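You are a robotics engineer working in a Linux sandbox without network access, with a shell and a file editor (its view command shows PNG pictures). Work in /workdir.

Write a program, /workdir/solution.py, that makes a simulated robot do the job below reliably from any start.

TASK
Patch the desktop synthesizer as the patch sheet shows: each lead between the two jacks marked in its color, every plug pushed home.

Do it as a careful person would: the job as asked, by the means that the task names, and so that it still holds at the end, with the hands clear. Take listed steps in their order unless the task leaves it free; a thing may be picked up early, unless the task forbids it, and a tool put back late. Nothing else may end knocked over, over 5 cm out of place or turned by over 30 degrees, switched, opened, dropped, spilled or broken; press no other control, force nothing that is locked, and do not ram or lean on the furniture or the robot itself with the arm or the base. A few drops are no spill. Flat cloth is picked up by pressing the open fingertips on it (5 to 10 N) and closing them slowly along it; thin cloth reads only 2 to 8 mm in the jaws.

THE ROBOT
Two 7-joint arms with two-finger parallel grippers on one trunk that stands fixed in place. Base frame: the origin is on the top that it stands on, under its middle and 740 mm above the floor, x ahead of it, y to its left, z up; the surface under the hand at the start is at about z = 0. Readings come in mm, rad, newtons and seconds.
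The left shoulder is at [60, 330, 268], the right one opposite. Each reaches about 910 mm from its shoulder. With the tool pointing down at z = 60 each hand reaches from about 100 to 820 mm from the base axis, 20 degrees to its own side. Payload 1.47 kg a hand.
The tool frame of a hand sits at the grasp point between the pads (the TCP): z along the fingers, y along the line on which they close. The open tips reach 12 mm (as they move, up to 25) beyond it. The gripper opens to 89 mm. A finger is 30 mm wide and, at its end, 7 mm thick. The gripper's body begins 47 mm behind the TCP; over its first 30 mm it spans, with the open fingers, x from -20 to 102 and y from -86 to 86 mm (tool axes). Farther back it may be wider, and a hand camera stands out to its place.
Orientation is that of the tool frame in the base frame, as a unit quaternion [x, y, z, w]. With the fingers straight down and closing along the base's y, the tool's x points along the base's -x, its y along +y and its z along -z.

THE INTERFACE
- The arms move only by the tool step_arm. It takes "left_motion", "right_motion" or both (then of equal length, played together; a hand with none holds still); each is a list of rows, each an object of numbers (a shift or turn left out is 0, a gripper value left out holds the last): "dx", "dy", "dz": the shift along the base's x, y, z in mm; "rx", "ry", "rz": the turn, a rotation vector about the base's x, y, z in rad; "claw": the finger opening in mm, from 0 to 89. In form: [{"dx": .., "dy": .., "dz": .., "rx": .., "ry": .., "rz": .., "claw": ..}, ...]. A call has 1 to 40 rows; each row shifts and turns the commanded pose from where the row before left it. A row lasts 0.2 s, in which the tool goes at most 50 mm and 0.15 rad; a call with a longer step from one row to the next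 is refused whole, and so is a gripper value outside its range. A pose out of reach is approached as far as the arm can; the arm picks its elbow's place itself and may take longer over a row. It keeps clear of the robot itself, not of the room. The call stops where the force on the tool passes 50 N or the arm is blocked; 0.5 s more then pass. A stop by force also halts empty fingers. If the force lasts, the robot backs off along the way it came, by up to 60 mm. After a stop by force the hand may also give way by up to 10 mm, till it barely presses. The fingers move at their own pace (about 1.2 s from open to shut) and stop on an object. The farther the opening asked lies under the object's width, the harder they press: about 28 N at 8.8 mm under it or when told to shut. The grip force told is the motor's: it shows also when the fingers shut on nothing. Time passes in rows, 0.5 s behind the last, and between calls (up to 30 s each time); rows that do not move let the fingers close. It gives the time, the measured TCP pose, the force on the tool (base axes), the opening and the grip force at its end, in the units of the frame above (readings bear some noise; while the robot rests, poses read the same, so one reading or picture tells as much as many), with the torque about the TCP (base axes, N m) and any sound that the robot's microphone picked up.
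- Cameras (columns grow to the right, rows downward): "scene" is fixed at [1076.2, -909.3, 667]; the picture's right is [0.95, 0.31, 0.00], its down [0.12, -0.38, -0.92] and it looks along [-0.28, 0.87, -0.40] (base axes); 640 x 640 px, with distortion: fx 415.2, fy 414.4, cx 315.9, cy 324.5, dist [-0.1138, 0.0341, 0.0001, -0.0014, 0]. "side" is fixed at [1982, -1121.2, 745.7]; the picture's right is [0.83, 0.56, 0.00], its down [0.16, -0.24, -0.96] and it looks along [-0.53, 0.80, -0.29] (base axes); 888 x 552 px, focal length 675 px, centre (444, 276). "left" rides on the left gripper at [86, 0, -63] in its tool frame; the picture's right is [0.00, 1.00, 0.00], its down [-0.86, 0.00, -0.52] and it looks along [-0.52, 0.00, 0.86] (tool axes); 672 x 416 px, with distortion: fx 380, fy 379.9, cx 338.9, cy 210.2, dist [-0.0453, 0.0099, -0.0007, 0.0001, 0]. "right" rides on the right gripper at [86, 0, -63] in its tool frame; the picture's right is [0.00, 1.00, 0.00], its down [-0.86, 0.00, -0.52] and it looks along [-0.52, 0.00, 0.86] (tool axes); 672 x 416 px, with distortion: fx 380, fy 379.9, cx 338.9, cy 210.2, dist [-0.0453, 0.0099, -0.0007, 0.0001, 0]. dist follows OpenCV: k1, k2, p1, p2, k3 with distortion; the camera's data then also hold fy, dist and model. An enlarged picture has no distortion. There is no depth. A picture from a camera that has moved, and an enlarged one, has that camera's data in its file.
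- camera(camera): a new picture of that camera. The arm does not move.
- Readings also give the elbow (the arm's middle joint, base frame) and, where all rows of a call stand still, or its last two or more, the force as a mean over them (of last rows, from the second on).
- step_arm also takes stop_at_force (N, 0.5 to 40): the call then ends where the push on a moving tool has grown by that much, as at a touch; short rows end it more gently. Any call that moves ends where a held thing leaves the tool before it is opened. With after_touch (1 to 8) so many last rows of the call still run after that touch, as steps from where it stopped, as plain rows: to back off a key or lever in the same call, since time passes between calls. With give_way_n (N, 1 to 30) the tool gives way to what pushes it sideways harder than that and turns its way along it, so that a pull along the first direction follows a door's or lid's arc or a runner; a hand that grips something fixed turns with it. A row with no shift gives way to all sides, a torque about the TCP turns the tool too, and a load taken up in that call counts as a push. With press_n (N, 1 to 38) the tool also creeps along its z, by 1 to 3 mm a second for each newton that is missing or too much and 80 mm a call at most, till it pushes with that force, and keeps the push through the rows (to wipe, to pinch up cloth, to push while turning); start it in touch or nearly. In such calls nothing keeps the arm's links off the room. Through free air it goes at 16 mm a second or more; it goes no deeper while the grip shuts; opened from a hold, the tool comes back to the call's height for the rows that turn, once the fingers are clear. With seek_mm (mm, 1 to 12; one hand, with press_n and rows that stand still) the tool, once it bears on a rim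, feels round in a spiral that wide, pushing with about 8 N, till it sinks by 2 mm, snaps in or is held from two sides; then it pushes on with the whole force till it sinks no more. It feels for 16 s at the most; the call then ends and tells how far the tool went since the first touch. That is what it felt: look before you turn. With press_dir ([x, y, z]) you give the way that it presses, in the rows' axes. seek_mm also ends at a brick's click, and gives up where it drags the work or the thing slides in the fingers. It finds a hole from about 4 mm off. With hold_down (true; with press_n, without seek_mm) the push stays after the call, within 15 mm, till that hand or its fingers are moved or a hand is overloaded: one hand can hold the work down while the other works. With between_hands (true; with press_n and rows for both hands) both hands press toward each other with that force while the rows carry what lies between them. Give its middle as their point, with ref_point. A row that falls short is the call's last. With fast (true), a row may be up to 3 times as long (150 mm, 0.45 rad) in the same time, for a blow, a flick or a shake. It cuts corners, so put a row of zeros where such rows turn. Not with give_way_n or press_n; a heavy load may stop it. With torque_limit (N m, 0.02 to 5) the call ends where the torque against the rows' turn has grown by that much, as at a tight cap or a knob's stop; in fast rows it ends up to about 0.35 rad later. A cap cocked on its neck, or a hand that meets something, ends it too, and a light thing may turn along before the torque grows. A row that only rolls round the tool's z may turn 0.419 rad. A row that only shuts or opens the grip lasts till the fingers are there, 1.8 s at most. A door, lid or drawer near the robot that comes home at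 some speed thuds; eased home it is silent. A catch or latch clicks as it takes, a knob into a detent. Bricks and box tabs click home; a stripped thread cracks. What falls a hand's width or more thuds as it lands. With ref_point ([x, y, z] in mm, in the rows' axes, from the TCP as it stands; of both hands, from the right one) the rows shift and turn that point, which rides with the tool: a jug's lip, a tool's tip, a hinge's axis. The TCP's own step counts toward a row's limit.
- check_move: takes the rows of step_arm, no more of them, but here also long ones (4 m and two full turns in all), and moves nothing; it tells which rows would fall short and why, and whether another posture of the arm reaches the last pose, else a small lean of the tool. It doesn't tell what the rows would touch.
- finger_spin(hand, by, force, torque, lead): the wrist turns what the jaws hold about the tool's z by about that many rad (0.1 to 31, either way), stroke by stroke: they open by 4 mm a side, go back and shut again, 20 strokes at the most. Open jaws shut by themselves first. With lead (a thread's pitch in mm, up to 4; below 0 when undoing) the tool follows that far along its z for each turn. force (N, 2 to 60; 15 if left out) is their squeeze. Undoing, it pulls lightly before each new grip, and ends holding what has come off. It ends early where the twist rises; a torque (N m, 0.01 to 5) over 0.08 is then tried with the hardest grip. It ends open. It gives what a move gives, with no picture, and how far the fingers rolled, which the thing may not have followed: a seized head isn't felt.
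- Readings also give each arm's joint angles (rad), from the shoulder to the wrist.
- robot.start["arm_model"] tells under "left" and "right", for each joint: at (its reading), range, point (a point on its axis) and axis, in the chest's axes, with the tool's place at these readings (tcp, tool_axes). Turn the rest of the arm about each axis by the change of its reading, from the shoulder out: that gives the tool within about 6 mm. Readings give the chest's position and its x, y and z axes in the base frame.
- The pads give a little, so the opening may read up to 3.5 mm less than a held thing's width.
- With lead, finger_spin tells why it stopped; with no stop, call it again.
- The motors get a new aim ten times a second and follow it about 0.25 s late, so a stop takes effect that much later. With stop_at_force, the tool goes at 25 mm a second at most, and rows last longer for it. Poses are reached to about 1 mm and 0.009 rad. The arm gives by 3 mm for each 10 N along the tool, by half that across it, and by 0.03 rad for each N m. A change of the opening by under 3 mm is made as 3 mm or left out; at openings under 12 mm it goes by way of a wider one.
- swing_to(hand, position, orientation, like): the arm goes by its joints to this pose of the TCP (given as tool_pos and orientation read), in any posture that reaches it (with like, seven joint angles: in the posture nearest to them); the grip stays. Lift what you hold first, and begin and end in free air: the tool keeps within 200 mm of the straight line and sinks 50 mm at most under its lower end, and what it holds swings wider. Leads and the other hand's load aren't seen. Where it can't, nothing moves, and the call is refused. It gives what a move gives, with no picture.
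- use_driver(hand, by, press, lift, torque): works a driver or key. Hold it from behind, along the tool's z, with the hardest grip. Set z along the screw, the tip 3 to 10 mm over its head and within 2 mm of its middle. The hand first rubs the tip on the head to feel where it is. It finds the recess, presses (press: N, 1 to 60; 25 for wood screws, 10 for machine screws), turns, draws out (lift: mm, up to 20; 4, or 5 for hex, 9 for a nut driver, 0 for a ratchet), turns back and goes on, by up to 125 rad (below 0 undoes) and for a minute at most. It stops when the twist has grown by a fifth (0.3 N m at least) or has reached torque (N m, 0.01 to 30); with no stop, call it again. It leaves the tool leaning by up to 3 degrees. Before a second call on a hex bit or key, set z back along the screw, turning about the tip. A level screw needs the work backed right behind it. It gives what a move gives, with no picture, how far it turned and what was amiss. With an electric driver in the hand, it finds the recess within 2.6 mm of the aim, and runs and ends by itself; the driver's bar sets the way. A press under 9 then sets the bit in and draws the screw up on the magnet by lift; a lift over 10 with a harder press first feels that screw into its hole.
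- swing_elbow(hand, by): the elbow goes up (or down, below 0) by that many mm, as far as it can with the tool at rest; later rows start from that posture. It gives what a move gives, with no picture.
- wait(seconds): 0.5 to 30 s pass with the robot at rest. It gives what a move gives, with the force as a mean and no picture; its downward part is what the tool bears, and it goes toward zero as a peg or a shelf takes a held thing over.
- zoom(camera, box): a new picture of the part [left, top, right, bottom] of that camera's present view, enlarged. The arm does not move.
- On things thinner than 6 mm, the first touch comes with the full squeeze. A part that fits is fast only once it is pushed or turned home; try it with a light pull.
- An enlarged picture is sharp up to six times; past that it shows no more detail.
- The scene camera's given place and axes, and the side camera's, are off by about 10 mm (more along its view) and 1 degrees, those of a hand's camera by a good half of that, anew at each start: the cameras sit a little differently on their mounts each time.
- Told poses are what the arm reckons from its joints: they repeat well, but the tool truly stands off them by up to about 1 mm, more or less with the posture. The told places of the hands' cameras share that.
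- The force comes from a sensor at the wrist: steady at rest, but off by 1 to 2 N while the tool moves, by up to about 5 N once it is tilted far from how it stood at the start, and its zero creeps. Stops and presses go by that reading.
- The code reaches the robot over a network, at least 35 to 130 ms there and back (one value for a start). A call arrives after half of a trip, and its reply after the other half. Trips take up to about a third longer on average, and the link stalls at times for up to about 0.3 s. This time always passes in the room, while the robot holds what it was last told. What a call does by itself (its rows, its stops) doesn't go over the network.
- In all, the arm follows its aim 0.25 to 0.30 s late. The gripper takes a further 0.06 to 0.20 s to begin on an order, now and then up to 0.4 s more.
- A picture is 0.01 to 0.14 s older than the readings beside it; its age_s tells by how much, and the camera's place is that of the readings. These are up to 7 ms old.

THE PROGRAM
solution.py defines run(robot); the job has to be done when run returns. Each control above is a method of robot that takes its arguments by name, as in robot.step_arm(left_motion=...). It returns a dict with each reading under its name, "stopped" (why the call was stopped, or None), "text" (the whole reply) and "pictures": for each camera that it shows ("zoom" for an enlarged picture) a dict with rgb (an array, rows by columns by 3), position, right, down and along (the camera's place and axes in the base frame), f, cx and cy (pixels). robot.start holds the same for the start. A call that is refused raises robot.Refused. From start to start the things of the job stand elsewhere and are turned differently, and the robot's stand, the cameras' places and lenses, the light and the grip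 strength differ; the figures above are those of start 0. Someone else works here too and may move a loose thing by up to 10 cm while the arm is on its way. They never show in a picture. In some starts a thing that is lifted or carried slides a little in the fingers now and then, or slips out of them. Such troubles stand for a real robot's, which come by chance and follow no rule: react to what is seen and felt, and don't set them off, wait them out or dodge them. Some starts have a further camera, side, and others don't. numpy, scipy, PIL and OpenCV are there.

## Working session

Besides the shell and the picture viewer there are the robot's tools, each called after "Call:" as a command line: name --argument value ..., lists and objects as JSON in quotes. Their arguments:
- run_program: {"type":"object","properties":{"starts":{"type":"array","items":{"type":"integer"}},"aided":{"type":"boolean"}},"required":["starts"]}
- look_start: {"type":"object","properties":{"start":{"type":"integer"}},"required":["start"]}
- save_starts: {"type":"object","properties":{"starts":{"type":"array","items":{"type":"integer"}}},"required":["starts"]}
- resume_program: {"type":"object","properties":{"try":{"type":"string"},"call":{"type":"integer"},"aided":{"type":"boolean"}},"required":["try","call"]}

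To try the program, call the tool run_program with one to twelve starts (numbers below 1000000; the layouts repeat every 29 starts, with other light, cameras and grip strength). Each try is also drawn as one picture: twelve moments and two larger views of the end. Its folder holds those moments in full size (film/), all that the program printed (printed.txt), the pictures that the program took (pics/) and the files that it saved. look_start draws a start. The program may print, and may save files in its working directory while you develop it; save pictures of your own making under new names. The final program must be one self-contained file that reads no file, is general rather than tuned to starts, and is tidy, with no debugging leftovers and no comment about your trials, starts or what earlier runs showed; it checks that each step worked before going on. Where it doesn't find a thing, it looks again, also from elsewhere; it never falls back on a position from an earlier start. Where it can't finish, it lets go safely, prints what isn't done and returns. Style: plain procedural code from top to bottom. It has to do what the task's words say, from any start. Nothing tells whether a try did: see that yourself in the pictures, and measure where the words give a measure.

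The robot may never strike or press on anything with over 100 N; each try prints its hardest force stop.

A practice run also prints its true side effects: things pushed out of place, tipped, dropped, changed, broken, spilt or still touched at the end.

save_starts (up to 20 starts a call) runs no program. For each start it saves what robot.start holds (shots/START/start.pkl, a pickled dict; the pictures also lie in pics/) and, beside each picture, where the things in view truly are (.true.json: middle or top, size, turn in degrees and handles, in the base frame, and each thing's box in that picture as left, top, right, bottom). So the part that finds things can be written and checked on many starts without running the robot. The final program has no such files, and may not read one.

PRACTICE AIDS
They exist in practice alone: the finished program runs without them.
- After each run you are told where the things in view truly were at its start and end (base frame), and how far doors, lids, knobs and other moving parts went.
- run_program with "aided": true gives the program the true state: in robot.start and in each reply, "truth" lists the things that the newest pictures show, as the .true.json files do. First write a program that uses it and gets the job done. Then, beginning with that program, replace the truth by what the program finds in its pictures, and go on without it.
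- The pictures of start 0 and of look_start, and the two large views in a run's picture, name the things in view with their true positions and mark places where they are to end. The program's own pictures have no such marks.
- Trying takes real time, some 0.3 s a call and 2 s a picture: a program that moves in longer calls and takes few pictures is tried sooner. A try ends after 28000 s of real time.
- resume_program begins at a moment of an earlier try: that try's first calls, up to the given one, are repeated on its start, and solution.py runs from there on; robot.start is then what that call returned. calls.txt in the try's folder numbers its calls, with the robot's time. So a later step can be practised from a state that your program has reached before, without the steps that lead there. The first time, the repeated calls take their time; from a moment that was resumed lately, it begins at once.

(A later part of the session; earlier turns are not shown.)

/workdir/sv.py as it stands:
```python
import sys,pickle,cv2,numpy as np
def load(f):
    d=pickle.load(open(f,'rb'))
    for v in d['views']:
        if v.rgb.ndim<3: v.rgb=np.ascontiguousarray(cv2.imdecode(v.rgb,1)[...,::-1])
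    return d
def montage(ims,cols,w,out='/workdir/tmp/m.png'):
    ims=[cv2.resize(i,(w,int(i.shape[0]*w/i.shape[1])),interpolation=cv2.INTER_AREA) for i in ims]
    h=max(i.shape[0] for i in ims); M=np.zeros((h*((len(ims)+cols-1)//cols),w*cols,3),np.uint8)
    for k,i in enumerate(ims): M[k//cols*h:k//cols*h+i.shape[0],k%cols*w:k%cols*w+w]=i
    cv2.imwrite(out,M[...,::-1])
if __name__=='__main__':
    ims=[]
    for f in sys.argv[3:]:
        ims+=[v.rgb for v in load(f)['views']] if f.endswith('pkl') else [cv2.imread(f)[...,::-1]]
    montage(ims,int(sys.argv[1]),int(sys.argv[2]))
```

```bash
cd /workdir && cat src/i_plan.py
```

```text
# ---------------------------------------------------------------- planning a plug's way
#
# A plug is picked up lying, and so sits aslant in the fingers.  Its tip is set into the jack's mouth and the hand
# goes on over the jack, which stands the plug up.

def station_pose(station):
    axes = tool_axes(*station[1:])
    return station.place - axes @ FINGERTIPS, axes


def holding(point, place, axes):
    """The station that has this point of the tool at that place."""
    yaw, roll, pitch = Rotation.from_matrix(axes * [1, -1, -1]).as_euler("ZXY")
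    return Station(place + axes @ (FINGERTIPS - point), yaw, -pitch, roll)


def station_now(hand):
    return holding(np.zeros(3), *pose_now(hand))


def raised(station, height):
    return station._replace(place=np.r_[station.place[:2], height])


def lifted(station, by):
    return raised(station, station.place[2] + by)


def foot_of(hand):
    return S.arms[hand].points[0] * [1, 1, 0]


def wrist_turn(hand, station):
    return wrap(station.yaw - yaw_of(station.place - foot_of(hand)))


def way_through(hand, stations):
    """Stations in short steps; the way goes round the arms' feet and keeps the wrist off its stop."""
    feet, way = [foot_of(other_hand(hand)), foot_of(hand)], []
    for a, b in zip(stations, stations[1:]):
        first, last = (np.r_[wrist_turn(hand, s), s.lean, s.roll, np.linalg.norm((s.place - feet)[:, :2], axis=1).clip(0, 260)]
                       for s in (a, b))
        steps = int(np.ceil(max(np.linalg.norm(b.place - a.place) / 40, *np.abs(last - first)[:3] / [0.25, 0.15, 0.15], 1)))
        for share in np.arange(1, steps + 1) / steps:
            place, (wrist, lean, roll, *radii) = a.place + (b.place - a.place) * share, first + (last - first) * share
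            for foot, radius in zip(feet, radii):
                out = (place - foot) * [1, 1, 0]
                place = place + unit(out) * max(0, radius - np.linalg.norm(out))
            way.append(Station(place, yaw_of(place - foot_of(hand)) + wrist, lean, roll))
    return way


def strain_at(hand, stations, count=12):
    """The least awkwardness with which the arm takes each station; infinite where it cannot."""
    arm = S.arms[hand]
    positions, axes = (np.repeat(part, count, 0) for part in zip(*map(station_pose, stations)))
    q, good = solve_joints(arm, first_guesses(arm, positions, count), (positions, axes), 22)
    strain = np.full(len(q), np.inf)
    for rows in np.array_split(np.flatnonzero(good & (limit_margin(arm, q) > LIMIT_MARGIN)), len(q) // 400 + 1):
        if len(rows):
            strain[rows] = np.where(clearance(arm, q[rows], PARKED) > 0, awkwardness(arm, q[rows]), np.inf)
    return strain.reshape(-1, count).min(1)


def follow(hand, tracks, stations):
    """Let the arm follow stations from each (first posture, present posture, worst awkwardness) that can."""
    first, q, worst = tracks
    arm = S.arms[hand]
    for station in stations:
        if len(q):
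            q, reached = solve_joints(arm, q, station_pose(station), 5)
            good = reached & (limit_margin(arm, q) > LIMIT_MARGIN) & (clearance(arm, q, PARKED) > 0)
            first, q, worst = first[good], q[good], np.maximum(worst, awkwardness(arm, q))[good]
    return first, q, worst


def present_track(hand):
    q = joints(hand)[None]
    return q, q, np.zeros(1)


def first_tracks(hand, pick, standing):
    """Postures over the plug, unlike each other, followed down to it; or only the present one."""
    over = raised(pick, HOVER_HEIGHT)
    if standing:
        return follow(hand, present_track(hand), way_through(hand, [station_now(hand), over, pick]))
    starts = []
    for q in postures(S.arms[hand], station_pose(over), PARKED, ARCH_HEIGHT, 72) if gripper_fits(pick) else []:
        if all(np.abs(q - other).max() > 0.25 for other in starts):
            starts.append(q)
    starts = np.array(starts[:14]).reshape(-1, 7)
    return follow(hand, (starts, starts, np.zeros(len(starts))), way_through(hand, [over, pick]))


def gripper_spheres(station):
    position, axes = station_pose(station)
    spheres = np.array(FINGER_SPHERES + GRIPPER_SPHERES, float)
    return spheres[:, :3] @ axes.T + position, spheres[:, 3]


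def gripper_fits(station, floor=0.0):
    centres, radii = gripper_spheres(station)
    return (np.minimum(room_at(centres), centres[:, 2] - floor) > radii).all()


def dip_of(plug):
    return np.arcsin(-plug.axis[2])


def seating_grips(plug, rolls):
    """The pads take only a short piece of the barrel, with their rear corner, so that it can turn."""
    place, dip = plug.point - (PINCH_TO_TIP - POINT_TO_TIP) * plug.axis, dip_of(plug)
    leans = {max(-0.1, np.pi / 2 - tilt - dip): cost for tilt, cost in GRIP_TILTS[::-1]}
    misses = sum(np.linalg.norm(point - plug.point) < 15 for point in S.missed)
    grips = [SimpleNamespace(plug=plug, tilt=np.pi / 2 - dip - lean, cost=cost + 1.5 * abs(roll) + 2 * misses,
                             pick=holding(PINCH, place, turn(roll * plug.axis) @ tool_axes(yaw_of(plug.axis), lean)))
             for lean, cost in leans.items() if lean < 0.75 for roll in rolls]
    floor = plug.point[2] - BARREL_RADIUS - 15 * np.sin(max(dip, 0))
    return [grip for grip in grips if gripper_fits(grip.pick, floor - 0.5)]


def moving_grips(plug, rolls):
    """Grips that serve only to lay the plug elsewhere."""
    grips, arches = [], arch_points()
    for flip, lean, roll in product((0, np.pi), (0, 0.4, -0.4), rolls):
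        pick = holding(np.array([-22 * lean, 0, 19 + 6 * abs(lean) + 3 * abs(roll)]), plug.point,
                       turn(roll * plug.axis) @ tool_axes(yaw_of(plug.axis) + flip, lean))
        cost = abs(lean) + 1.5 * abs(roll) + plug.beyond / 60 + brushing(pick, arches)
        grips.append(SimpleNamespace(plug=plug, tilt=np.pi / 2 - flip, cost=cost, pick=pick))
    return [grip for grip in grips if gripper_fits(grip.pick)]


def mishaps(hand, station):
    """The cost of trying again, there, what has gone wrong before."""
    return sum(cost * (np.linalg.norm(old.place - station.place) / 30 + np.abs(wrap(old.yaw - station.yaw)) / spread
                       + (abs(old.lean - station.lean) + abs(old.roll - station.roll)) / 0.2 < 1)
               for failed, old, cost, spread in S.mishaps if failed == hand)


def takings(grips, standing):
    """The grips that a hand can reach, each with that hand and its tracks."""
    found = [SimpleNamespace(plug=grip.plug, tilt=grip.tilt, pick=grip.pick, cost=grip.cost + mishaps(hand, grip.pick),
                             hand=hand, tracks=first_tracks(hand, grip.pick, standing))
             for hand in ([standing] if standing else HANDS) for grip in grips]
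    return [taking for taking in found if len(taking.tracks[0])]


def jack_station(jack, yaw, back, height):
    """The pinch so far before the jack and so high over it."""
    place = to_base(S.synth, JACKS[jack] + UP * height) - back * heading(yaw)
    return holding(PINCH, place, tool_axes(yaw, -UPRIGHT_TILT))


def jack_mark(jack, yaw):
    return Station(to_base(S.synth, JACKS[jack]), yaw)


def seating_stations(jack, yaw):
    """Looking at the jack, with the tip in its mouth, and with the plug at home."""
    return [jack_station(jack, yaw, back, height) for back, height in ((19, 40), (21, 22), (0, PINCH_TO_TIP - PIN_LENGTH))]


def loose_count(colour):
    return sum(jack not in S.seated for jack in S.patch[colour])


def seated_jack(colour):
    return next((jack for jack in S.patch[colour] if jack in S.seated), None)


def arch_points():
    """Points along the cables that rise from the seated plugs."""
    points, angle = [np.array([[9999.0, 0, 0]])], np.linspace(0, np.pi, 13)[:, None]
    for colour in set(S.seated.values()):
        ends = JACKS[[jack for jack in S.seated if S.seated[jack] == colour]]
        height = 0.45 * np.sqrt(max(CABLE_LENGTH ** 2 - (np.ptp(ends, axis=0) ** 2).sum(), 0)) if len(ends) == 2 else 30
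        points.append(ends[0] + (ends[-1] - ends[0]) * (1 - np.cos(angle)) / 2 + UP * (35 + height * np.sin(angle)))
    return to_base(S.synth, np.concatenate(points))


def brushing(station, arches):
    """How much the gripper would push into the cables; the camera, which can hook them, counts most."""
    centres, radii = gripper_spheres(station)
    depth = radii + 15 - pair_distances(centres, arches).min(1)
    return np.maximum(depth, 0) @ [4 if sphere[0] > 50 else 1 for sphere in FINGER_SPHERES + GRIPPER_SPHERES] / 150


def hidden(station, jack, arches):
    """How near the seated plugs and their cables come to the camera's line of sight to the jack."""
    position, axes = station_pose(station)
    sight = np.linspace(position + axes @ CAMERA_IN_TOOL, to_base(S.synth, JACKS[jack]), 20)
    things = np.concatenate([arches] + [to_base(S.synth, JACKS[[j]] + [[0, 0, 8], [0, 0, 22]]) for j in S.seated])
    return max(0, 18 - pair_distances(sight, things).min()) / 6


def hand_yaw(hand, station):
    """The station's yaw, counted on through the turn of the wrist."""
    return yaw_of(station.place - foot_of(hand)) + wrist_turn(hand, station)


def windings(hand, pick, last, anchor, leaving=np.pi):
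    """The cable leaves the fingers at an angle from the camera's side: how far it has to go round them to its other end,
    after the straight way and after the way round the other side of that end."""
    before, after = yaw_of(anchor - pick.place), yaw_of(anchor - last.place)
    sweep = wrap(after - before)
    angle = wrap(pick.yaw + leaving - before) + hand_yaw(hand, last) - hand_yaw(hand, pick) - sweep
    return np.abs(angle), np.abs(angle + 2 * np.pi * np.sign(sweep)) + 0.5


def cable_cost(hand, pick, last, other_end, hanging):
    """A far plug that is not seated comes to lie as planned only if that is about behind the hand."""
    if hanging:
        angle = wrap(last.yaw + np.pi - yaw_of(other_end - last.place))
        return np.interp(np.abs(angle), (0, 0.7, 1.25, 1.9, np.pi), (0, 0.1, 1, 5, 9))
    return (np.interp(np.minimum(*windings(hand, pick, last, other_end)), (0, 1.9, 2.6, 3.3, 6.5), (0, 0.25, 1, 3.5, 7))
            + 0.1 * np.abs(hand_yaw(hand, last) - hand_yaw(hand, pick)))


def remembered(key, work):
    """Work a thing out only once for each state of the panel."""
    key = key, frozenset(S.seated), tuple(np.round(S.synth.origin / 15))
    if key not in S.memory:
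        S.memory[key] = work()
    return S.memory[key]


def jack_costs(hand, jack):
    """For each yaw at the jack: what the other cables have against it, and the arm's strain."""
    def work():
        stations, arches = [seating_stations(jack, yaw) for yaw in S.synth.yaw + JACK_YAWS], arch_points()
        cost = [brushing(home, arches) + hidden(first, jack, arches) if abs(wrist_turn(hand, home)) < 3.05 else np.inf
                for first, _, home in stations]
        strain = strain_at(hand, [station for three in stations for station in three[::2]])
        return np.array(cost), strain.reshape(-1, 2).max(1)

    return remembered((hand, "jack", jack), work)


def seating_costs(colour, hand, pick):
    """For each jack and each lie of the far plug: (jack, far plug, cost of each yaw till the lead is patched, strain)."""
    anchor = seated_jack(colour)
    for jack in set(S.patch[colour]) - {anchor}:
        last = jack_mark(jack, S.synth.yaw + JACK_YAWS)
        cost, strain = jack_costs(hand, jack)
        ends = loose_ends(colour, jack) if anchor is None else [(0, lying_plug(to_base(S.synth, JACKS[anchor]), 0))]
        for further, far in ends if strain.min() < np.inf else []:
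            cable = cable_cost(hand, pick, last, far.point, anchor is None)
            yield jack, far, cost + further + cable + mishaps(hand, last), strain


def feet_distance(points):
    return pair_distances(np.atleast_2d(points)[:, :2], np.array([foot_of(hand)[:2] for hand in HANDS])).min()


def table_margin(place):
    """How far the place lies within that part of the table on which things were seen."""
    return cv2.pointPolygonTest(S.table, place[:2], True)


def board_margin(place):
    """How far the place lies within a board; below 0 beside the boards."""
    return max([cv2.pointPolygonTest(board, place[:2], True) for board in S.boards], default=-99)


def resting_at(place, yaw, dip=LOOSE_END_DIP):
    """A plug as it would lie at that place of the table."""
    return lying_plug(place + UP * BOARD_HEIGHT * (board_margin(place) > 0), yaw, dip)


def lead_line(colour):
    """Points from one loose plug of the lead to the other; with one of them unseen, it is taken to lie straight."""
    plugs = S.lying[colour]
    unseen = loose_count(colour) > len(plugs)
    return np.linspace(plugs[0].point, plugs[-1].point - unseen * LEAD_LENGTH * heading(yaw_of(plugs[0].axis)), 20)


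def lead_distance(points, colour, part=slice(None)):
    """How near the points come to that part of the other leads that lie about."""
    return min([pair_distances(np.atleast_2d(points), lead_line(other)[part]).min()
                for other, plugs in S.lying.items() if plugs and other != colour], default=999)


def crowding(points, colour):
    return max(0, 70 - lead_distance(points, colour)) / 30


def lying_plug(place, yaw, dip=LOOSE_END_DIP):
    return SimpleNamespace(point=place, axis=np.cos(dip) * heading(yaw) - np.sin(dip) * UP, beyond=0, score=0)


def touchdown_of(plug):
    """Where a hanging plug's tip is set down, so that it is drawn a little before it lies like this."""
    return plug.point + (POINT_TO_TIP + 8) * heading(yaw_of(plug.axis)) - 9 * UP


def table_cost(plug, colour):
    """What speaks against the plug's lying there on the table; most of all another plug, which leaves no room for a finger."""
    both = np.array([plug.point, touchdown_of(plug)])
    room, margin = (room_at(both) + [0, 12]).min(), table_margin(both[1])
    if room < 30 or margin < 0 or feet_distance(both) < 105:
        return np.inf
    return (max(0, 35 - margin) + max(0, 65 - room) + max(0, 35 - abs(board_margin(plug.point)))
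            + 10 * max(0, 48 - lead_distance(plug.point, colour, [0, -1]))) / 30


def panel_cost(plug, colour):
    """And on the panel, where it is hard to see on a module of its own colour."""
    u = to_frame(S.synth, plug.point)[0]
    shades = MODULE_RGB[np.clip((u + [196, 216, 236]) // 54, 0, 7).astype(int)]
    alike = np.mean(unit(shades) @ unit(np.array(COLOURS[colour])) > 0.97)
    return 0.8 + 0.8 * alike + 3 * (colour == "white") if abs(u) < 175 else np.inf


def crossing(hole, place, arches):
    """What speaks against a cable's running from the jack to the place: the others that it nears, or has to climb over."""
    gaps = pair_distances(np.linspace(hole, place, 22)[1:, :2], arches[:, :2])
    if gaps[-1].min(initial=999) < 70:
        return np.inf
    climb = arches[gaps.min(0) < 15, 2].max(initial=0) - PANEL_HEIGHT
    return max(0, 35 - gaps[5:].min(initial=999)) / 20 + np.interp(climb, (80, 125), (0, 2.5))


def resting_places(jack, colour):
    """Where the loose plug may lie, on the table or the panel, while the other sits in the jack: (cost, plug)."""
    hole, arches, places = to_base(S.synth, JACKS[jack]), arch_points(), []
    others = arches[np.linalg.norm((arches - hole)[:, :2], axis=1) > 5]
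    spots = [JACKS[jack] + LOOSE_END_REACH * heading(angle) for angle in np.radians(np.arange(0, 360, 10))]
    spots = [spot - PANEL_HEIGHT * UP for spot in spots if spot[1] < SYNTH_HALF[1]]
    spots += [np.array([JACKS[jack, 0] + way * LOOSE_END_REACH, -30, 0]) for way in (-1, 1)]
    for spot in spots:
        place = to_base(S.synth, spot + 9 * UP)
        plug = resting_at(place, yaw_of(place - hole))
        cost = (panel_cost if spot[2] == 0 else table_cost)(plug, colour) + crossing(hole, place, others)
        if cost < np.inf:
            places.append((cost + crowding(place, colour), plug))
    return places


def scattered_cost(colour, plug):
    """About what it would cost to go on from the plug, however it comes to lie round about there."""
    yaw, costs = yaw_of(plug.axis), []
    for shift, twist in (((0, 0), 0), ((5, 20), 0.3), ((-15, -20), -0.3)):
        grips = seating_grips(lying_plug(plug.point + turn(UP * yaw)[:, :2] @ shift, yaw + twist, dip_of(plug)), ROLLS[:3])
        hopes = [grip.cost + (cost + np.maximum(strain, later)).min() for hand in (HANDS if grips else [])
                 for grip, strain in zip(grips, strain_at(hand, [grip.pick for grip in grips], 8)) if strain < np.inf
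                 for _, _, cost, later in seating_costs(colour, hand, grip.pick)]
        costs.append(min(hopes + [HOPELESS * loose_count(colour)]))
    return np.mean(costs)


def outlook(colour, plug):
    """The same, but no less than a plan for the plug as it lies truly costs."""
    rough, worst = scattered_cost(colour, plug), 1.5 * HOPELESS * loose_count(colour)
    plan = best_seating(colour, [plug], None, 30) if rough < HOPELESS * loose_count(colour) else None
    return max(rough, plan.cost) if plan else worst


def loose_ends(colour, jack):
    """How the far plug could lie while the other sits in the jack: (cost till it is seated too, plug)."""
    def work():
        places = resting_places(jack, colour)
        seated, S.seated = S.seated, {**S.seated, jack: colour}
        ends = [(cost + outlook(colour, plug), plug) for cost, plug in places]
        S.seated = seated
        return ends

    return remembered(("ends", jack), work)


def carry_height(first, last, arches):
    near = pair_distances(arches[:, :2], np.linspace(first, last, 12)[:, :2]).min(1) < 35
    return np.clip(arches[near, 2].max(initial=0) + 35, 135, 225)


def tethered_leg(hand, pick, last, anchor, arches):
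    """From the pick to the last station, over the cables between, on that side of the seated end that winds least."""
    height, detour = carry_height(pick.place, last.place, arches), []
    if np.argmin(windings(hand, pick, last, anchor)):
        first, sweep = yaw_of(pick.place - anchor), wrap(yaw_of(last.place - anchor) - yaw_of(pick.place - anchor))
        for share in (1 / 3, 2 / 3):
            place = anchor + 55 * heading(first + share * (sweep - 2 * np.pi * np.sign(sweep)))
            yaw = (1 - share) * hand_yaw(hand, pick) + share * hand_yaw(hand, last)
            detour.append(raised(Station(place, yaw), max(height, 175)))
    nearer = pick._replace(place=pick.place + (anchor - pick.place) * (height - 110) / 450)
    return [pick, lifted(pick, 30), raised(nearer, max(height, pick.place[2] + 55)), *detour, raised(last, height), last]


def hanging_legs(pick, last, touchdown, arches, hanging_height):
    """From the pick to over the far plug's place, and from there, laying the lead down, to the last station."""
    first = touchdown + HANGS_BEHIND * heading(last.yaw)
    height, level = carry_height(first, first + 0.75 * (last.place - first), arches), first[2] + HANGS_BELOW
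    over = raised(Station(first, last.yaw), level + 30)
    drawn = raised(Station(first + 0.35 * (last.place - first), last.yaw), max(level - 35, height))
    return [[pick, lifted(pick, 30), raised(Station(pick.place - 60 * heading(pick.yaw), pick.yaw), hanging_height),
             raised(over, max(hanging_height, level + 30)), over],
            [over, raised(over, level), drawn, raised(last, height), last]]


def hanging_clear(way, arches):
    """Whether a lead that hangs from the fingers passes everything on the level part of the way."""
    top = max(s.place[2] for s in way)
    points = np.array([s.place - HANGS_BEHIND * heading(s.yaw) - UP * drop for s in way if s.place[2] > top - 1
                       for drop in (60, 130, 200, 255)])
    return min(room_at(points).min() - 25, feet_distance(points) - 90, pair_distances(points, arches).min() - 45) > 0


def seating_legs(taking, last, far, hanging, arches):
    """The legs of the way to the jack; a hanging lead is carried at the least height at which it passes everything."""
    if not hanging:
        return [way_through(taking.hand, tethered_leg(taking.hand, taking.pick, last, far.point, arches))]
    for height in (345, 400, 470, 540):
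        legs = [way_through(taking.hand, leg) for leg in hanging_legs(taking.pick, last, touchdown_of(far), arches, height)]
        if hanging_clear(legs[0], arches):
            return legs
    return None


def strains_cable(colour, taking, leg):
    """Whether the leg takes the plug farther from the lead's seated end than the cable allows."""
    if seated_jack(colour) is None:
        return False
    top = to_base(S.synth, JACKS[seated_jack(colour)] + 35 * UP)
    reach = np.linalg.norm([station.place - top for station in [taking.pick, *leg]], axis=1)
    return reach.max() > max(reach[0] + 8, CABLE_LENGTH - taking.plug.beyond)


def tried_out(colour, taking, legs, after, cost, **more):
    """The plan, if the cable allows its legs and the arm can follow them and the stations after them; or None."""
    if legs is None or strains_cable(colour, taking, legs[0]):
        return None
    first, _, worst = follow(taking.hand, taking.tracks, sum(legs, []) + way_through(taking.hand, after))
    if len(first) == 0:
        return None
    return SimpleNamespace(taking=taking, legs=legs, after=after, cost=cost + worst.min(), posture=first[worst.argmin()], **more)


def cheapest(*plans):
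    return min(filter(None, plans), key=lambda plan: plan.cost, default=None)


def seating_choices(colour, options):
    """Every way to seat a plug, as (hoped cost, cost without strain, taking, jack, the far plug, yaw)."""
    choices = []
    for taking in options:
        switch = 0.3 * (np.abs(joints(other_hand(taking.hand)) - PARKED).max() > 0.35)
        for jack, far, cost, strain in seating_costs(colour, taking.hand, taking.pick):
            cost = cost + switch + taking.cost
            hope = cost + np.maximum(strain, taking.tracks[2].min())
            choices += [(hope[k], cost[k], taking, jack, far, S.synth.yaw + JACK_YAWS[k]) for k in np.flatnonzero(hope < np.inf)]
    return sorted(choices, key=lambda choice: choice[0])


def plan_seating(colour, options, patience):
    """The best plan found to seat a plug after one of these takings, or None."""
    arches, hanging, best, tried = arch_points(), seated_jack(colour) is None, None, []
    for hope, cost, taking, jack, far, yaw in seating_choices(colour, options):
        if len(tried) > patience or best and (hope > best.cost - 0.1 or len(tried) > 40):
            break
        if tried.count((id(taking), jack, yaw)) < 3:
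            tried.append((id(taking), jack, yaw))
            seating = seating_stations(jack, yaw)
            legs = seating_legs(taking, seating[0], far, hanging, arches)
            best = cheapest(best, tried_out(colour, taking, legs, seating + [raised(seating[-1], HOVER_HEIGHT)], cost,
                                            jack=jack, yaw=yaw, mark=jack_mark(jack, yaw), laid=[far] * hanging))
    return best


def best_seating(colour, plugs, standing, patience):
    """Rolled grips are tried only where the straight ones give no easy plan."""
    best = None
    for rolls in (ROLLS[:1], ROLLS[1:3], ROLLS[3:]):
        if best is None or best.cost > 1.5 + 4 * abs(rolls[0]):
            grips = [grip for plug in plugs for grip in seating_grips(plug, rolls)]
            best = cheapest(best, plan_seating(colour, takings(grips, standing), patience))
    return best


def laying_places(colour, held):
    """Where to lay the held plug for a better pick: (cost till the lead is patched, plug).  A free lead trails after it."""
    if seated_jack(colour) is not None:
        return loose_ends(colour, seated_jack(colour))
    others = [plug.point for plug in S.lying[colour] if np.linalg.norm(plug.point - held.point - held.beyond * held.axis) > 100]
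    far = np.r_[(others + [held.point - (LEAD_LENGTH - held.beyond) * heading(yaw_of(held.axis))])[0][:2], 8]
    places = []
    for angle, drawn in product(np.radians(np.arange(-180, 180, 10)), (0, 60, 120)):
        yaw = yaw_of(held.point - far) + angle
        plug = resting_at(far + (LEAD_LENGTH + drawn) * heading(yaw), yaw, 0)
        line = np.linspace(far, plug.point, 12)[2:]
        if room_at(line + CLUTTER_HEIGHT * UP).min() > 5:
            over_panel = room_at(line).min() < 5
            places.append((table_cost(plug, colour) + 0.3 * crowding(line, colour) + abs(angle) + 4 * over_panel, plug))
    places = [place for place in sorted(places, key=lambda place: place[0])[:15] if place[0] < np.inf]
    places.sort(key=lambda place: place[0] + scattered_cost(colour, place[1]))
    return [(cost + outlook(colour, plug), plug) for cost, plug in places[:5]]


def laying_station(taking, laid):
    """The hand's place when it lets go, for the plug to lie like this."""
    old, new = (tool_axes(yaw_of(plug.axis), -dip_of(plug)) for plug in (taking.plug, laid))
    position, axes = station_pose(taking.pick)
    place = laid.point + 7 * UP - taking.plug.beyond * (laid.axis - 0.2 * UP)
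    return holding((taking.plug.point - position) @ axes, place, new @ old.T @ axes)


def laying_legs(colour, taking, down):
    """The way to over that place; a plug that hangs from the held cable is lifted as far as the cable allows."""
    pick = taking.pick
    level = max(pick.place[2] + 45, down.place[2] + 25, carry_height(pick.place, down.place, arch_points()) - 25)
    for height in np.unique(level + taking.plug.beyond * np.array([-0.2, 0, 0.35, 0.7]))[::-1]:
        leg = way_through(taking.hand, [pick, raised(pick, height), raised(down, height), lifted(down, 25)])
        if not strains_cable(colour, taking, leg):
            return [leg]
    return None


def plan_laying(colour, options):
    """The best plan found to lay a plug down, after one of these takings, where it can be picked up well; or None."""
    best, before = None, S.laid_at[colour] + [plug.point for plug in S.lying[colour]]
    choices = [(cost + taking.cost + 2 * sum(np.linalg.norm(laid.point - old) < 45 for old in before), taking, laid)
               for held in {id(taking.plug): taking.plug for taking in options}.values()
               for cost, laid in laying_places(colour, held) for taking in options if taking.plug is held]
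    for cost, taking, laid in sorted(choices, key=lambda choice: choice[0] + choice[1].tracks[2].min())[:400]:
        if best and cost + taking.tracks[2].min() > best.cost - 0.1:
            break
        down, other_end = laying_station(taking, laid), laid.point - LOOSE_END_REACH * heading(yaw_of(laid.axis))
        winding = windings(taking.hand, taking.pick, down, other_end, yaw_of(-taking.plug.axis) - taking.pick.yaw)[0]
        if winding < np.pi and gripper_fits(down):
            after = [lifted(down, 25), down, raised(down, HOVER_HEIGHT)]
            best = cheapest(best, tried_out(colour, taking, laying_legs(colour, taking, down), after,
                                            cost + mishaps(taking.hand, down), jack=None, mark=down, laid=[laid]))
    return best


def best_laying(colour, plugs, standing):
    """Rolled grips are tried only where the straight ones give no plan."""
    for rolls in (ROLLS[:1], ROLLS[1:]):
        plan = plan_laying(colour, takings([grip for plug in plugs for grip in moving_grips(plug, rolls)], standing))
        if plan:
            return plan
    return None


def choose_plan(colour, plugs, standing=None):
    """Seat a plug if that is easy enough, else lay it down better; the more often it was moved, the less picky."""
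    seating = best_seating(colour, plugs, standing, 250)
    if seating and seating.cost < 6 + 2 * len(S.laid_at[colour]):
        return seating
    laying = best_laying(colour, plugs, standing)
    return laying if seating is None or laying and laying.cost < seating.cost - 1 else seating
```

```bash
cd /workdir && ls runs | tail -5; ls runs/035* ; grep -n "" runs/035*/*376*/printed.txt | tail -30; cat ls.sh
```

```text
035_start361
035_start363
035_start374
035_start375
035_start376
runs/035_start349:
calls.txt
film
film.png
log.txt
pics
printed.txt
s0322_white.jpg
s0440_hooked.jpg
s0447_hooked.jpg
s0451_hooked.jpg
s0456_hooked.jpg
s0463_hooked.jpg
s0469_hooked.jpg
s0476_hooked.jpg
s0481_hooked.jpg
s0486_hooked.jpg
s0488_white.jpg
s0640_blue.jpg
s0734_blue.jpg
s0858_purple.jpg
s1023_purple.jpg
s1183_pink.jpg
s1276_pink.jpg
s1386_green.jpg
s1502_green.jpg
s1690_yellow.jpg
s1801_yellow.jpg
s1926_orange.jpg
s2014_hooked.jpg
s2019_hooked.jpg
s2023_hooked.jpg
s2028_hooked.jpg
s2034_hooked.jpg
s2044_orange.jpg
s2169_red.jpg
s2248_red.jpg
solution.py
views

runs/035_start351:
calls.txt
film
film.png
log.txt
pics
printed.txt
s0249_white.jpg
s0365_white.jpg
s0432_white.jpg
s0512_white.jpg
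s0649_blue.jpg
s0722_blue.jpg
s0809_blue.jpg
s0941_purple.jpg
s1035_purple.jpg
s1199_pink.jpg
s1287_pink.jpg
s1395_green.jpg
s1457_green.jpg
s1546_green.jpg
s1623_yellow.jpg
s1753_yellow.jpg
s1869_yellow.jpg
s1989_orange.jpg
s2084_orange.jpg
s2196_red.jpg
s2278_red.jpg
solution.py
views

runs/035_start352:
calls.txt
film
film.png
log.txt
pics
printed.txt
s0278_red.jpg
s0390_red.jpg
s0495_red.jpg
s0657_orange.jpg
s0762_orange.jpg
s0896_yellow.jpg
s1008_hooked.jpg
s1012_hooked.jpg
s1016_hooked.jpg
s1019_hooked.jpg
s1029_yellow.jpg
s1099_green.jpg
s1235_green.jpg
s1332_green.jpg
s1462_pink.jpg
s1543_pink.jpg
s1600_purple.jpg
s1742_purple.jpg
s1832_purple.jpg
s1962_blue.jpg
s2048_blue.jpg
s2184_white.jpg
s2279_white.jpg
solution.py
views

runs/035_start354:
calls.txt
film
film.png
log.txt
pics
printed.txt
s0253_white.jpg
s0371_white.jpg
s0430_white.jpg
s0541_white.jpg
s0685_blue.jpg
s0777_blue.jpg
s0903_purple.jpg
s0981_purple.jpg
s1125_pink.jpg
s1218_pink.jpg
s1324_green.jpg
s1419_green.jpg
s1574_yellow.jpg
s1660_yellow.jpg
s1779_orange.jpg
s1884_orange.jpg
s1996_red.jpg
s2072_red.jpg
solution.py
views

runs/035_start356:
calls.txt
film
film.png
log.txt
pics
printed.txt
s0301_fail_white.jpg
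s0483_white.jpg
s0585_white.jpg
s0726_hooked.jpg
s0735_blue.jpg
s0907_blue.jpg
s1032_blue.jpg
s1098_blue.jpg
s1160_fail_blue.jpg
s1370_blue.jpg
s1502_purple.jpg
s1577_purple.jpg
s1731_pink.jpg
s1822_pink.jpg
s1931_green.jpg
s2032_green.jpg
s2195_yellow.jpg
s2278_yellow.jpg
s2399_orange.jpg
s2494_orange.jpg
s2608_red.jpg
s2694_red.jpg
solution.py
views

runs/035_start357:
calls.txt
film
film.png
log.txt
pics
printed.txt
s0300_white.jpg
s0416_white.jpg
s0556_white.jpg
s0694_blue.jpg
s0794_blue.jpg
s0918_purple.jpg
s1006_purple.jpg
s1154_pink.jpg
s1247_pink.jpg
s1351_green.jpg
s1473_green.jpg
s1560_yellow.jpg
s1692_yellow.jpg
s1768_yellow.jpg
s1882_orange.jpg
s1976_orange.jpg
s2098_red.jpg
s2173_red.jpg
solution.py
views

runs/035_start360:
calls.txt
film
film.png
log.txt
pics
printed.txt
s0290_red.jpg
s0406_red.jpg
s0478_fail_red.jpg
s0649_red.jpg
s0808_orange.jpg
s0906_orange.jpg
s1041_yellow.jpg
s1145_yellow.jpg
s1296_green.jpg
s1384_hooked.jpg
s1387_hooked.jpg
s1390_hooked.jpg
s1393_hooked.jpg
s1403_green.jpg
s1530_pink.jpg
s1611_pink.jpg
s1671_purple.jpg
s1807_purple.jpg
s1898_purple.jpg
s2028_blue.jpg
s2177_hooked.jpg
s2188_blue.jpg
s2324_fail_white.jpg
s2525_white.jpg
s2663_white.jpg
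s2753_white.jpg
solution.py
views

runs/035_start361:
calls.txt
film
film.png
log.txt
pics
printed.txt
s0283_white.jpg
s0410_white.jpg
s0483_white.jpg
s0597_hooked.jpg
s0601_hooked.jpg
s0605_hooked.jpg
s0612_hooked.jpg
s0617_hooked.jpg
s0629_white.jpg
s0770_blue.jpg
s0966_blue.jpg
s1106_purple.jpg
s1194_purple.jpg
s1346_pink.jpg
s1405_fail_pink.jpg
s1619_hooked.jpg
s1624_hooked.jpg
s1633_pink.jpg
s1763_green.jpg
s1875_green.jpg
s2040_yellow.jpg
s2152_yellow.jpg
s2278_orange.jpg
s2419_orange.jpg
s2532_red.jpg
s2611_red.jpg
solution.py
views

runs/035_start363:
calls.txt
film
film.png
log.txt
pics
printed.txt
s0282_white.jpg
s0396_white.jpg
s0526_white.jpg
s0677_blue.jpg
s0745_blue.jpg
s0822_blue.jpg
s0955_purple.jpg
s1029_purple.jpg
s1173_pink.jpg
s1265_pink.jpg
s1370_green.jpg
s1470_green.jpg
s1531_yellow.jpg
s1662_yellow.jpg
s1688_fail_yellow.jpg
s1688_felt.jpg
s1840_yellow.jpg
s1962_orange.jpg
s2050_orange.jpg
s2156_red.jpg
s2231_red.jpg
solution.py
views

runs/035_start374:
calls.txt
film
film.png
log.txt
pics
printed.txt
s0300_white.jpg
s0417_white.jpg
s0509_white.jpg
s0632_white.jpg
s0777_blue.jpg
s0884_blue.jpg
s1008_purple.jpg
s1044_felt.jpg
s1091_purple.jpg
s1238_pink.jpg
s1260_fail_pink.jpg
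s1446_hooked.jpg
s1457_pink.jpg
s1588_green.jpg
s1675_green.jpg
s1788_green.jpg
s1949_yellow.jpg
s2036_yellow.jpg
s2163_orange.jpg
s2247_orange.jpg
s2363_red.jpg
s2441_red.jpg
solution.py
views

runs/035_start375:
calls.txt
film
film.png
log.txt
pics
printed.txt
s0337_fail_white.jpg
s0517_white.jpg
s0615_white.jpg
s0736_hooked.jpg
s0745_blue.jpg
s0823_blue.jpg
s0881_blue.jpg
s0940_blue.jpg
s1012_blue.jpg
s1065_blue.jpg
s1147_blue.jpg
s1343_fail_purple.jpg
s1527_purple.jpg
s1611_fail_purple.jpg
s1727_fail_purple.jpg
s1905_purple.jpg
s1997_purple.jpg
s2171_pink.jpg
s2274_pink.jpg
s2308_fail_green.jpg
s2308_felt.jpg
s2397_fail_green.jpg
s2397_felt.jpg
s2541_green.jpg
s2727_green.jpg
s2866_green.jpg
s3043_yellow.jpg
s3126_yellow.jpg
s3248_orange.jpg
s3340_orange.jpg
s3457_red.jpg
s3532_red.jpg
solution.py
views

runs/035_start376:
calls.txt
film
film.png
log.txt
pics
printed.txt
s0348_white.jpg
s0484_white.jpg
s0614_blue.jpg
s0751_blue.jpg
s0857_blue.jpg
s0926_blue.jpg
s1004_blue.jpg
s1112_purple.jpg
s1212_purple.jpg
s1395_pink.jpg
s1488_pink.jpg
s1590_green.jpg
s1655_green.jpg
s1742_green.jpg
s1800_yellow.jpg
s1998_yellow.jpg
s2074_yellow.jpg
s2191_orange.jpg
s2255_fail_orange.jpg
s2462_orange.jpg
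s2564_orange.jpg
s2701_orange.jpg
s2831_orange.jpg
s2890_fail_orange.jpg
s2898_hooked.jpg
s2902_hooked.jpg
s2906_hooked.jpg
s2910_hooked.jpg
s2918_hooked.jpg
s2926_hooked.jpg
s2930_hooked.jpg
s2938_hooked.jpg
s2944_hooked.jpg
s3099_felt.jpg
s3101_fail_orange.jpg
s3263_orange.jpg
s3370_hooked.jpg
s3376_orange.jpg
s3496_red.jpg
s3584_red.jpg
solution.py
views
#!/bin/sh
# ls.sh run start : one short line per event
grep -v -E "found|  press|from |arc |hole offset|picked|then |calibrated|touch [0-9]|pin |caught True|refused${3:+|$3}" /workdir/runs/$1_start$2/log.txt | sed -E 's/ +/ /g; s/\[ /[/g; s/array//; s/ roll 0.0//; s/ r0 / /; s/ real [0-9]+ cpu [0-9]+//; s/^ ?([0-9]+)\.[0-9]/\1/; s/([0-9])\.[0-9]?([] ])/\1\2/g; s/The [a-z]+ lead: /! /; s/ plan / /' | cut -c1-120grep: runs/035*/*376*/printed.txt: No such file or directory
```

```bash
cd /workdir && cat runs/035_start376/printed.txt | tail -12; grep -n -E "^ *(28[3-9][0-9]|29[0-9][0-9]|30[0-9][0-9]|310[0-9])\." runs/035_start376/log.txt | cut -c1-170 | head -60; python3 sv.py 3 600 runs/035_start376/s2831_orange.jpg runs/035_start376/s2890_fail_orange.jpg runs/035_start376/s2898_hooked.jpg runs/035_start376/s2926_hooked.jpg runs/035_start376/s2944_hooked.jpg runs/035_start376/s3101_fail_orange.jpg
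```

```text
490:2831.0   == orange 13 real 4845 cpu 222
491:2850.8   found orange 0.81 [-215 -101  -35] y80 d30
492:2850.8   plan orange move right 4.76 roll 0.0 [array([-348.,   18.])]
493:2875.2   seen 0.94 [-216.9 -103.1  -40.8] yaw 75 dip 17 off 6 err [-0.6 -0.6 -2.3] 15 deg
494:2875.2   then r j5 3.3 t66 r-16 yaw 20 H 224 
495:2887.3   picked  F [-1.3  2.4  0.4] w28.4
496:2889.7   picked  F [-1.4  2.1  0.4] w28.4
497:2890.5 The orange lead: the fingers got no good hold of the plug (28.4 mm)
498:2890.5   == fail_orange 13 real 4946 cpu 226
499:2898.9   hooked 0 [-215.  -97.  101.] F [-0.6 -2.7 -2.2] the force on the tool changed by as much as was asked; the
500:2898.9   == hooked 13 real 4983 cpu 226
501:2902.9   hooked 1 [-217. -112.   95.] F [-0.1 -3.8 -2.7] the force on the tool changed by as much as was asked; the 
502:2902.9   == hooked 13 real 5002 cpu 226
503:2906.6   hooked 2 [-217. -123.   89.] F [ 0.5 -4.  -2.7] the force on the tool changed by as much as was asked; the 
504:2906.6   == hooked 13 real 5020 cpu 226
505:2910.3   hooked 3 [-225. -120.   83.] F [ 0.6 -4.4 -2.4] the force on the tool changed by as much as was asked; the 
506:2910.3   == hooked 13 real 5035 cpu 226
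507:2918.0   hooked 4 [-155. -132.  108.] F [-0.1 -1.6 -1.9] the force on the tool changed by as much as was asked; the
508:2918.0   == hooked 13 real 5069 cpu 226
509:2926.0   hooked 5 [-176.  -49.  121.] F [-2.  -2.2 -2.4] the force on the tool changed by as much as was asked; the 
510:2926.0   == hooked 13 real 5105 cpu 226
511:2930.7   hooked 6 [-198.  -46.  115.] F [-2.8 -3.8 -5.1] the force on the tool changed by as much as was asked; the 
512:2930.7   == hooked 13 real 5129 cpu 226
513:2938.9   hooked 7 [-124.  -99.  122.] F [-0.6 -0.9 -3.7] the force on the tool changed by as much as was asked; the 
514:2938.9   == hooked 13 real 5170 cpu 226
515:2944.8   hooked 8 [-159. -125.  118.] F [ 0.2 -2.3 -3.1] the force on the tool changed by as much as was asked; the 
516:2944.8   == hooked 13 real 5199 cpu 226
517:2946.6   STOP stopped (right hand): the held thing left the tool; the commanded pose is now the measured one
518:2947.9 Trying another way: a swing was stopped: stopped (right hand): the held thing left the tool; the commanded pose is now the measured one
519:2985.6   found orange 0.68 [-163  -93  -29] y150 d44
520:3008.3   found orange 0.68 [-163  -93  -29] y150 d44
521:3029.3   found orange 0.68 [-163  -93  -29] y150 d44
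522:3055.8   holds 72 [-144. -119.   25.] 160 [-165. -122.   96.] 184 [-160. -100.   93.]
523:3055.8   plan cable orange 72.00 move right 6.71 roll 0.0 [array([-348.,   18.])]
524:3083.3   picked  F [-1.3 -2.2  0. ] w2.8
525:3099.6   felt 16 21 [-268.  -16.  113.] F [-2.3 -3.5 -2. ] the force on the tool changed by as much as was asked; the
526:3099.6   == felt 13 real 5453 cpu 237
527:3101.6 The orange lead: the hand was stopped: stopped in row 6 (right hand): the force on the tool changed by as much as was asked; the commanded pose now lies on the
528:3101.6   == fail_orange 13 real 5463 cpu 237
```

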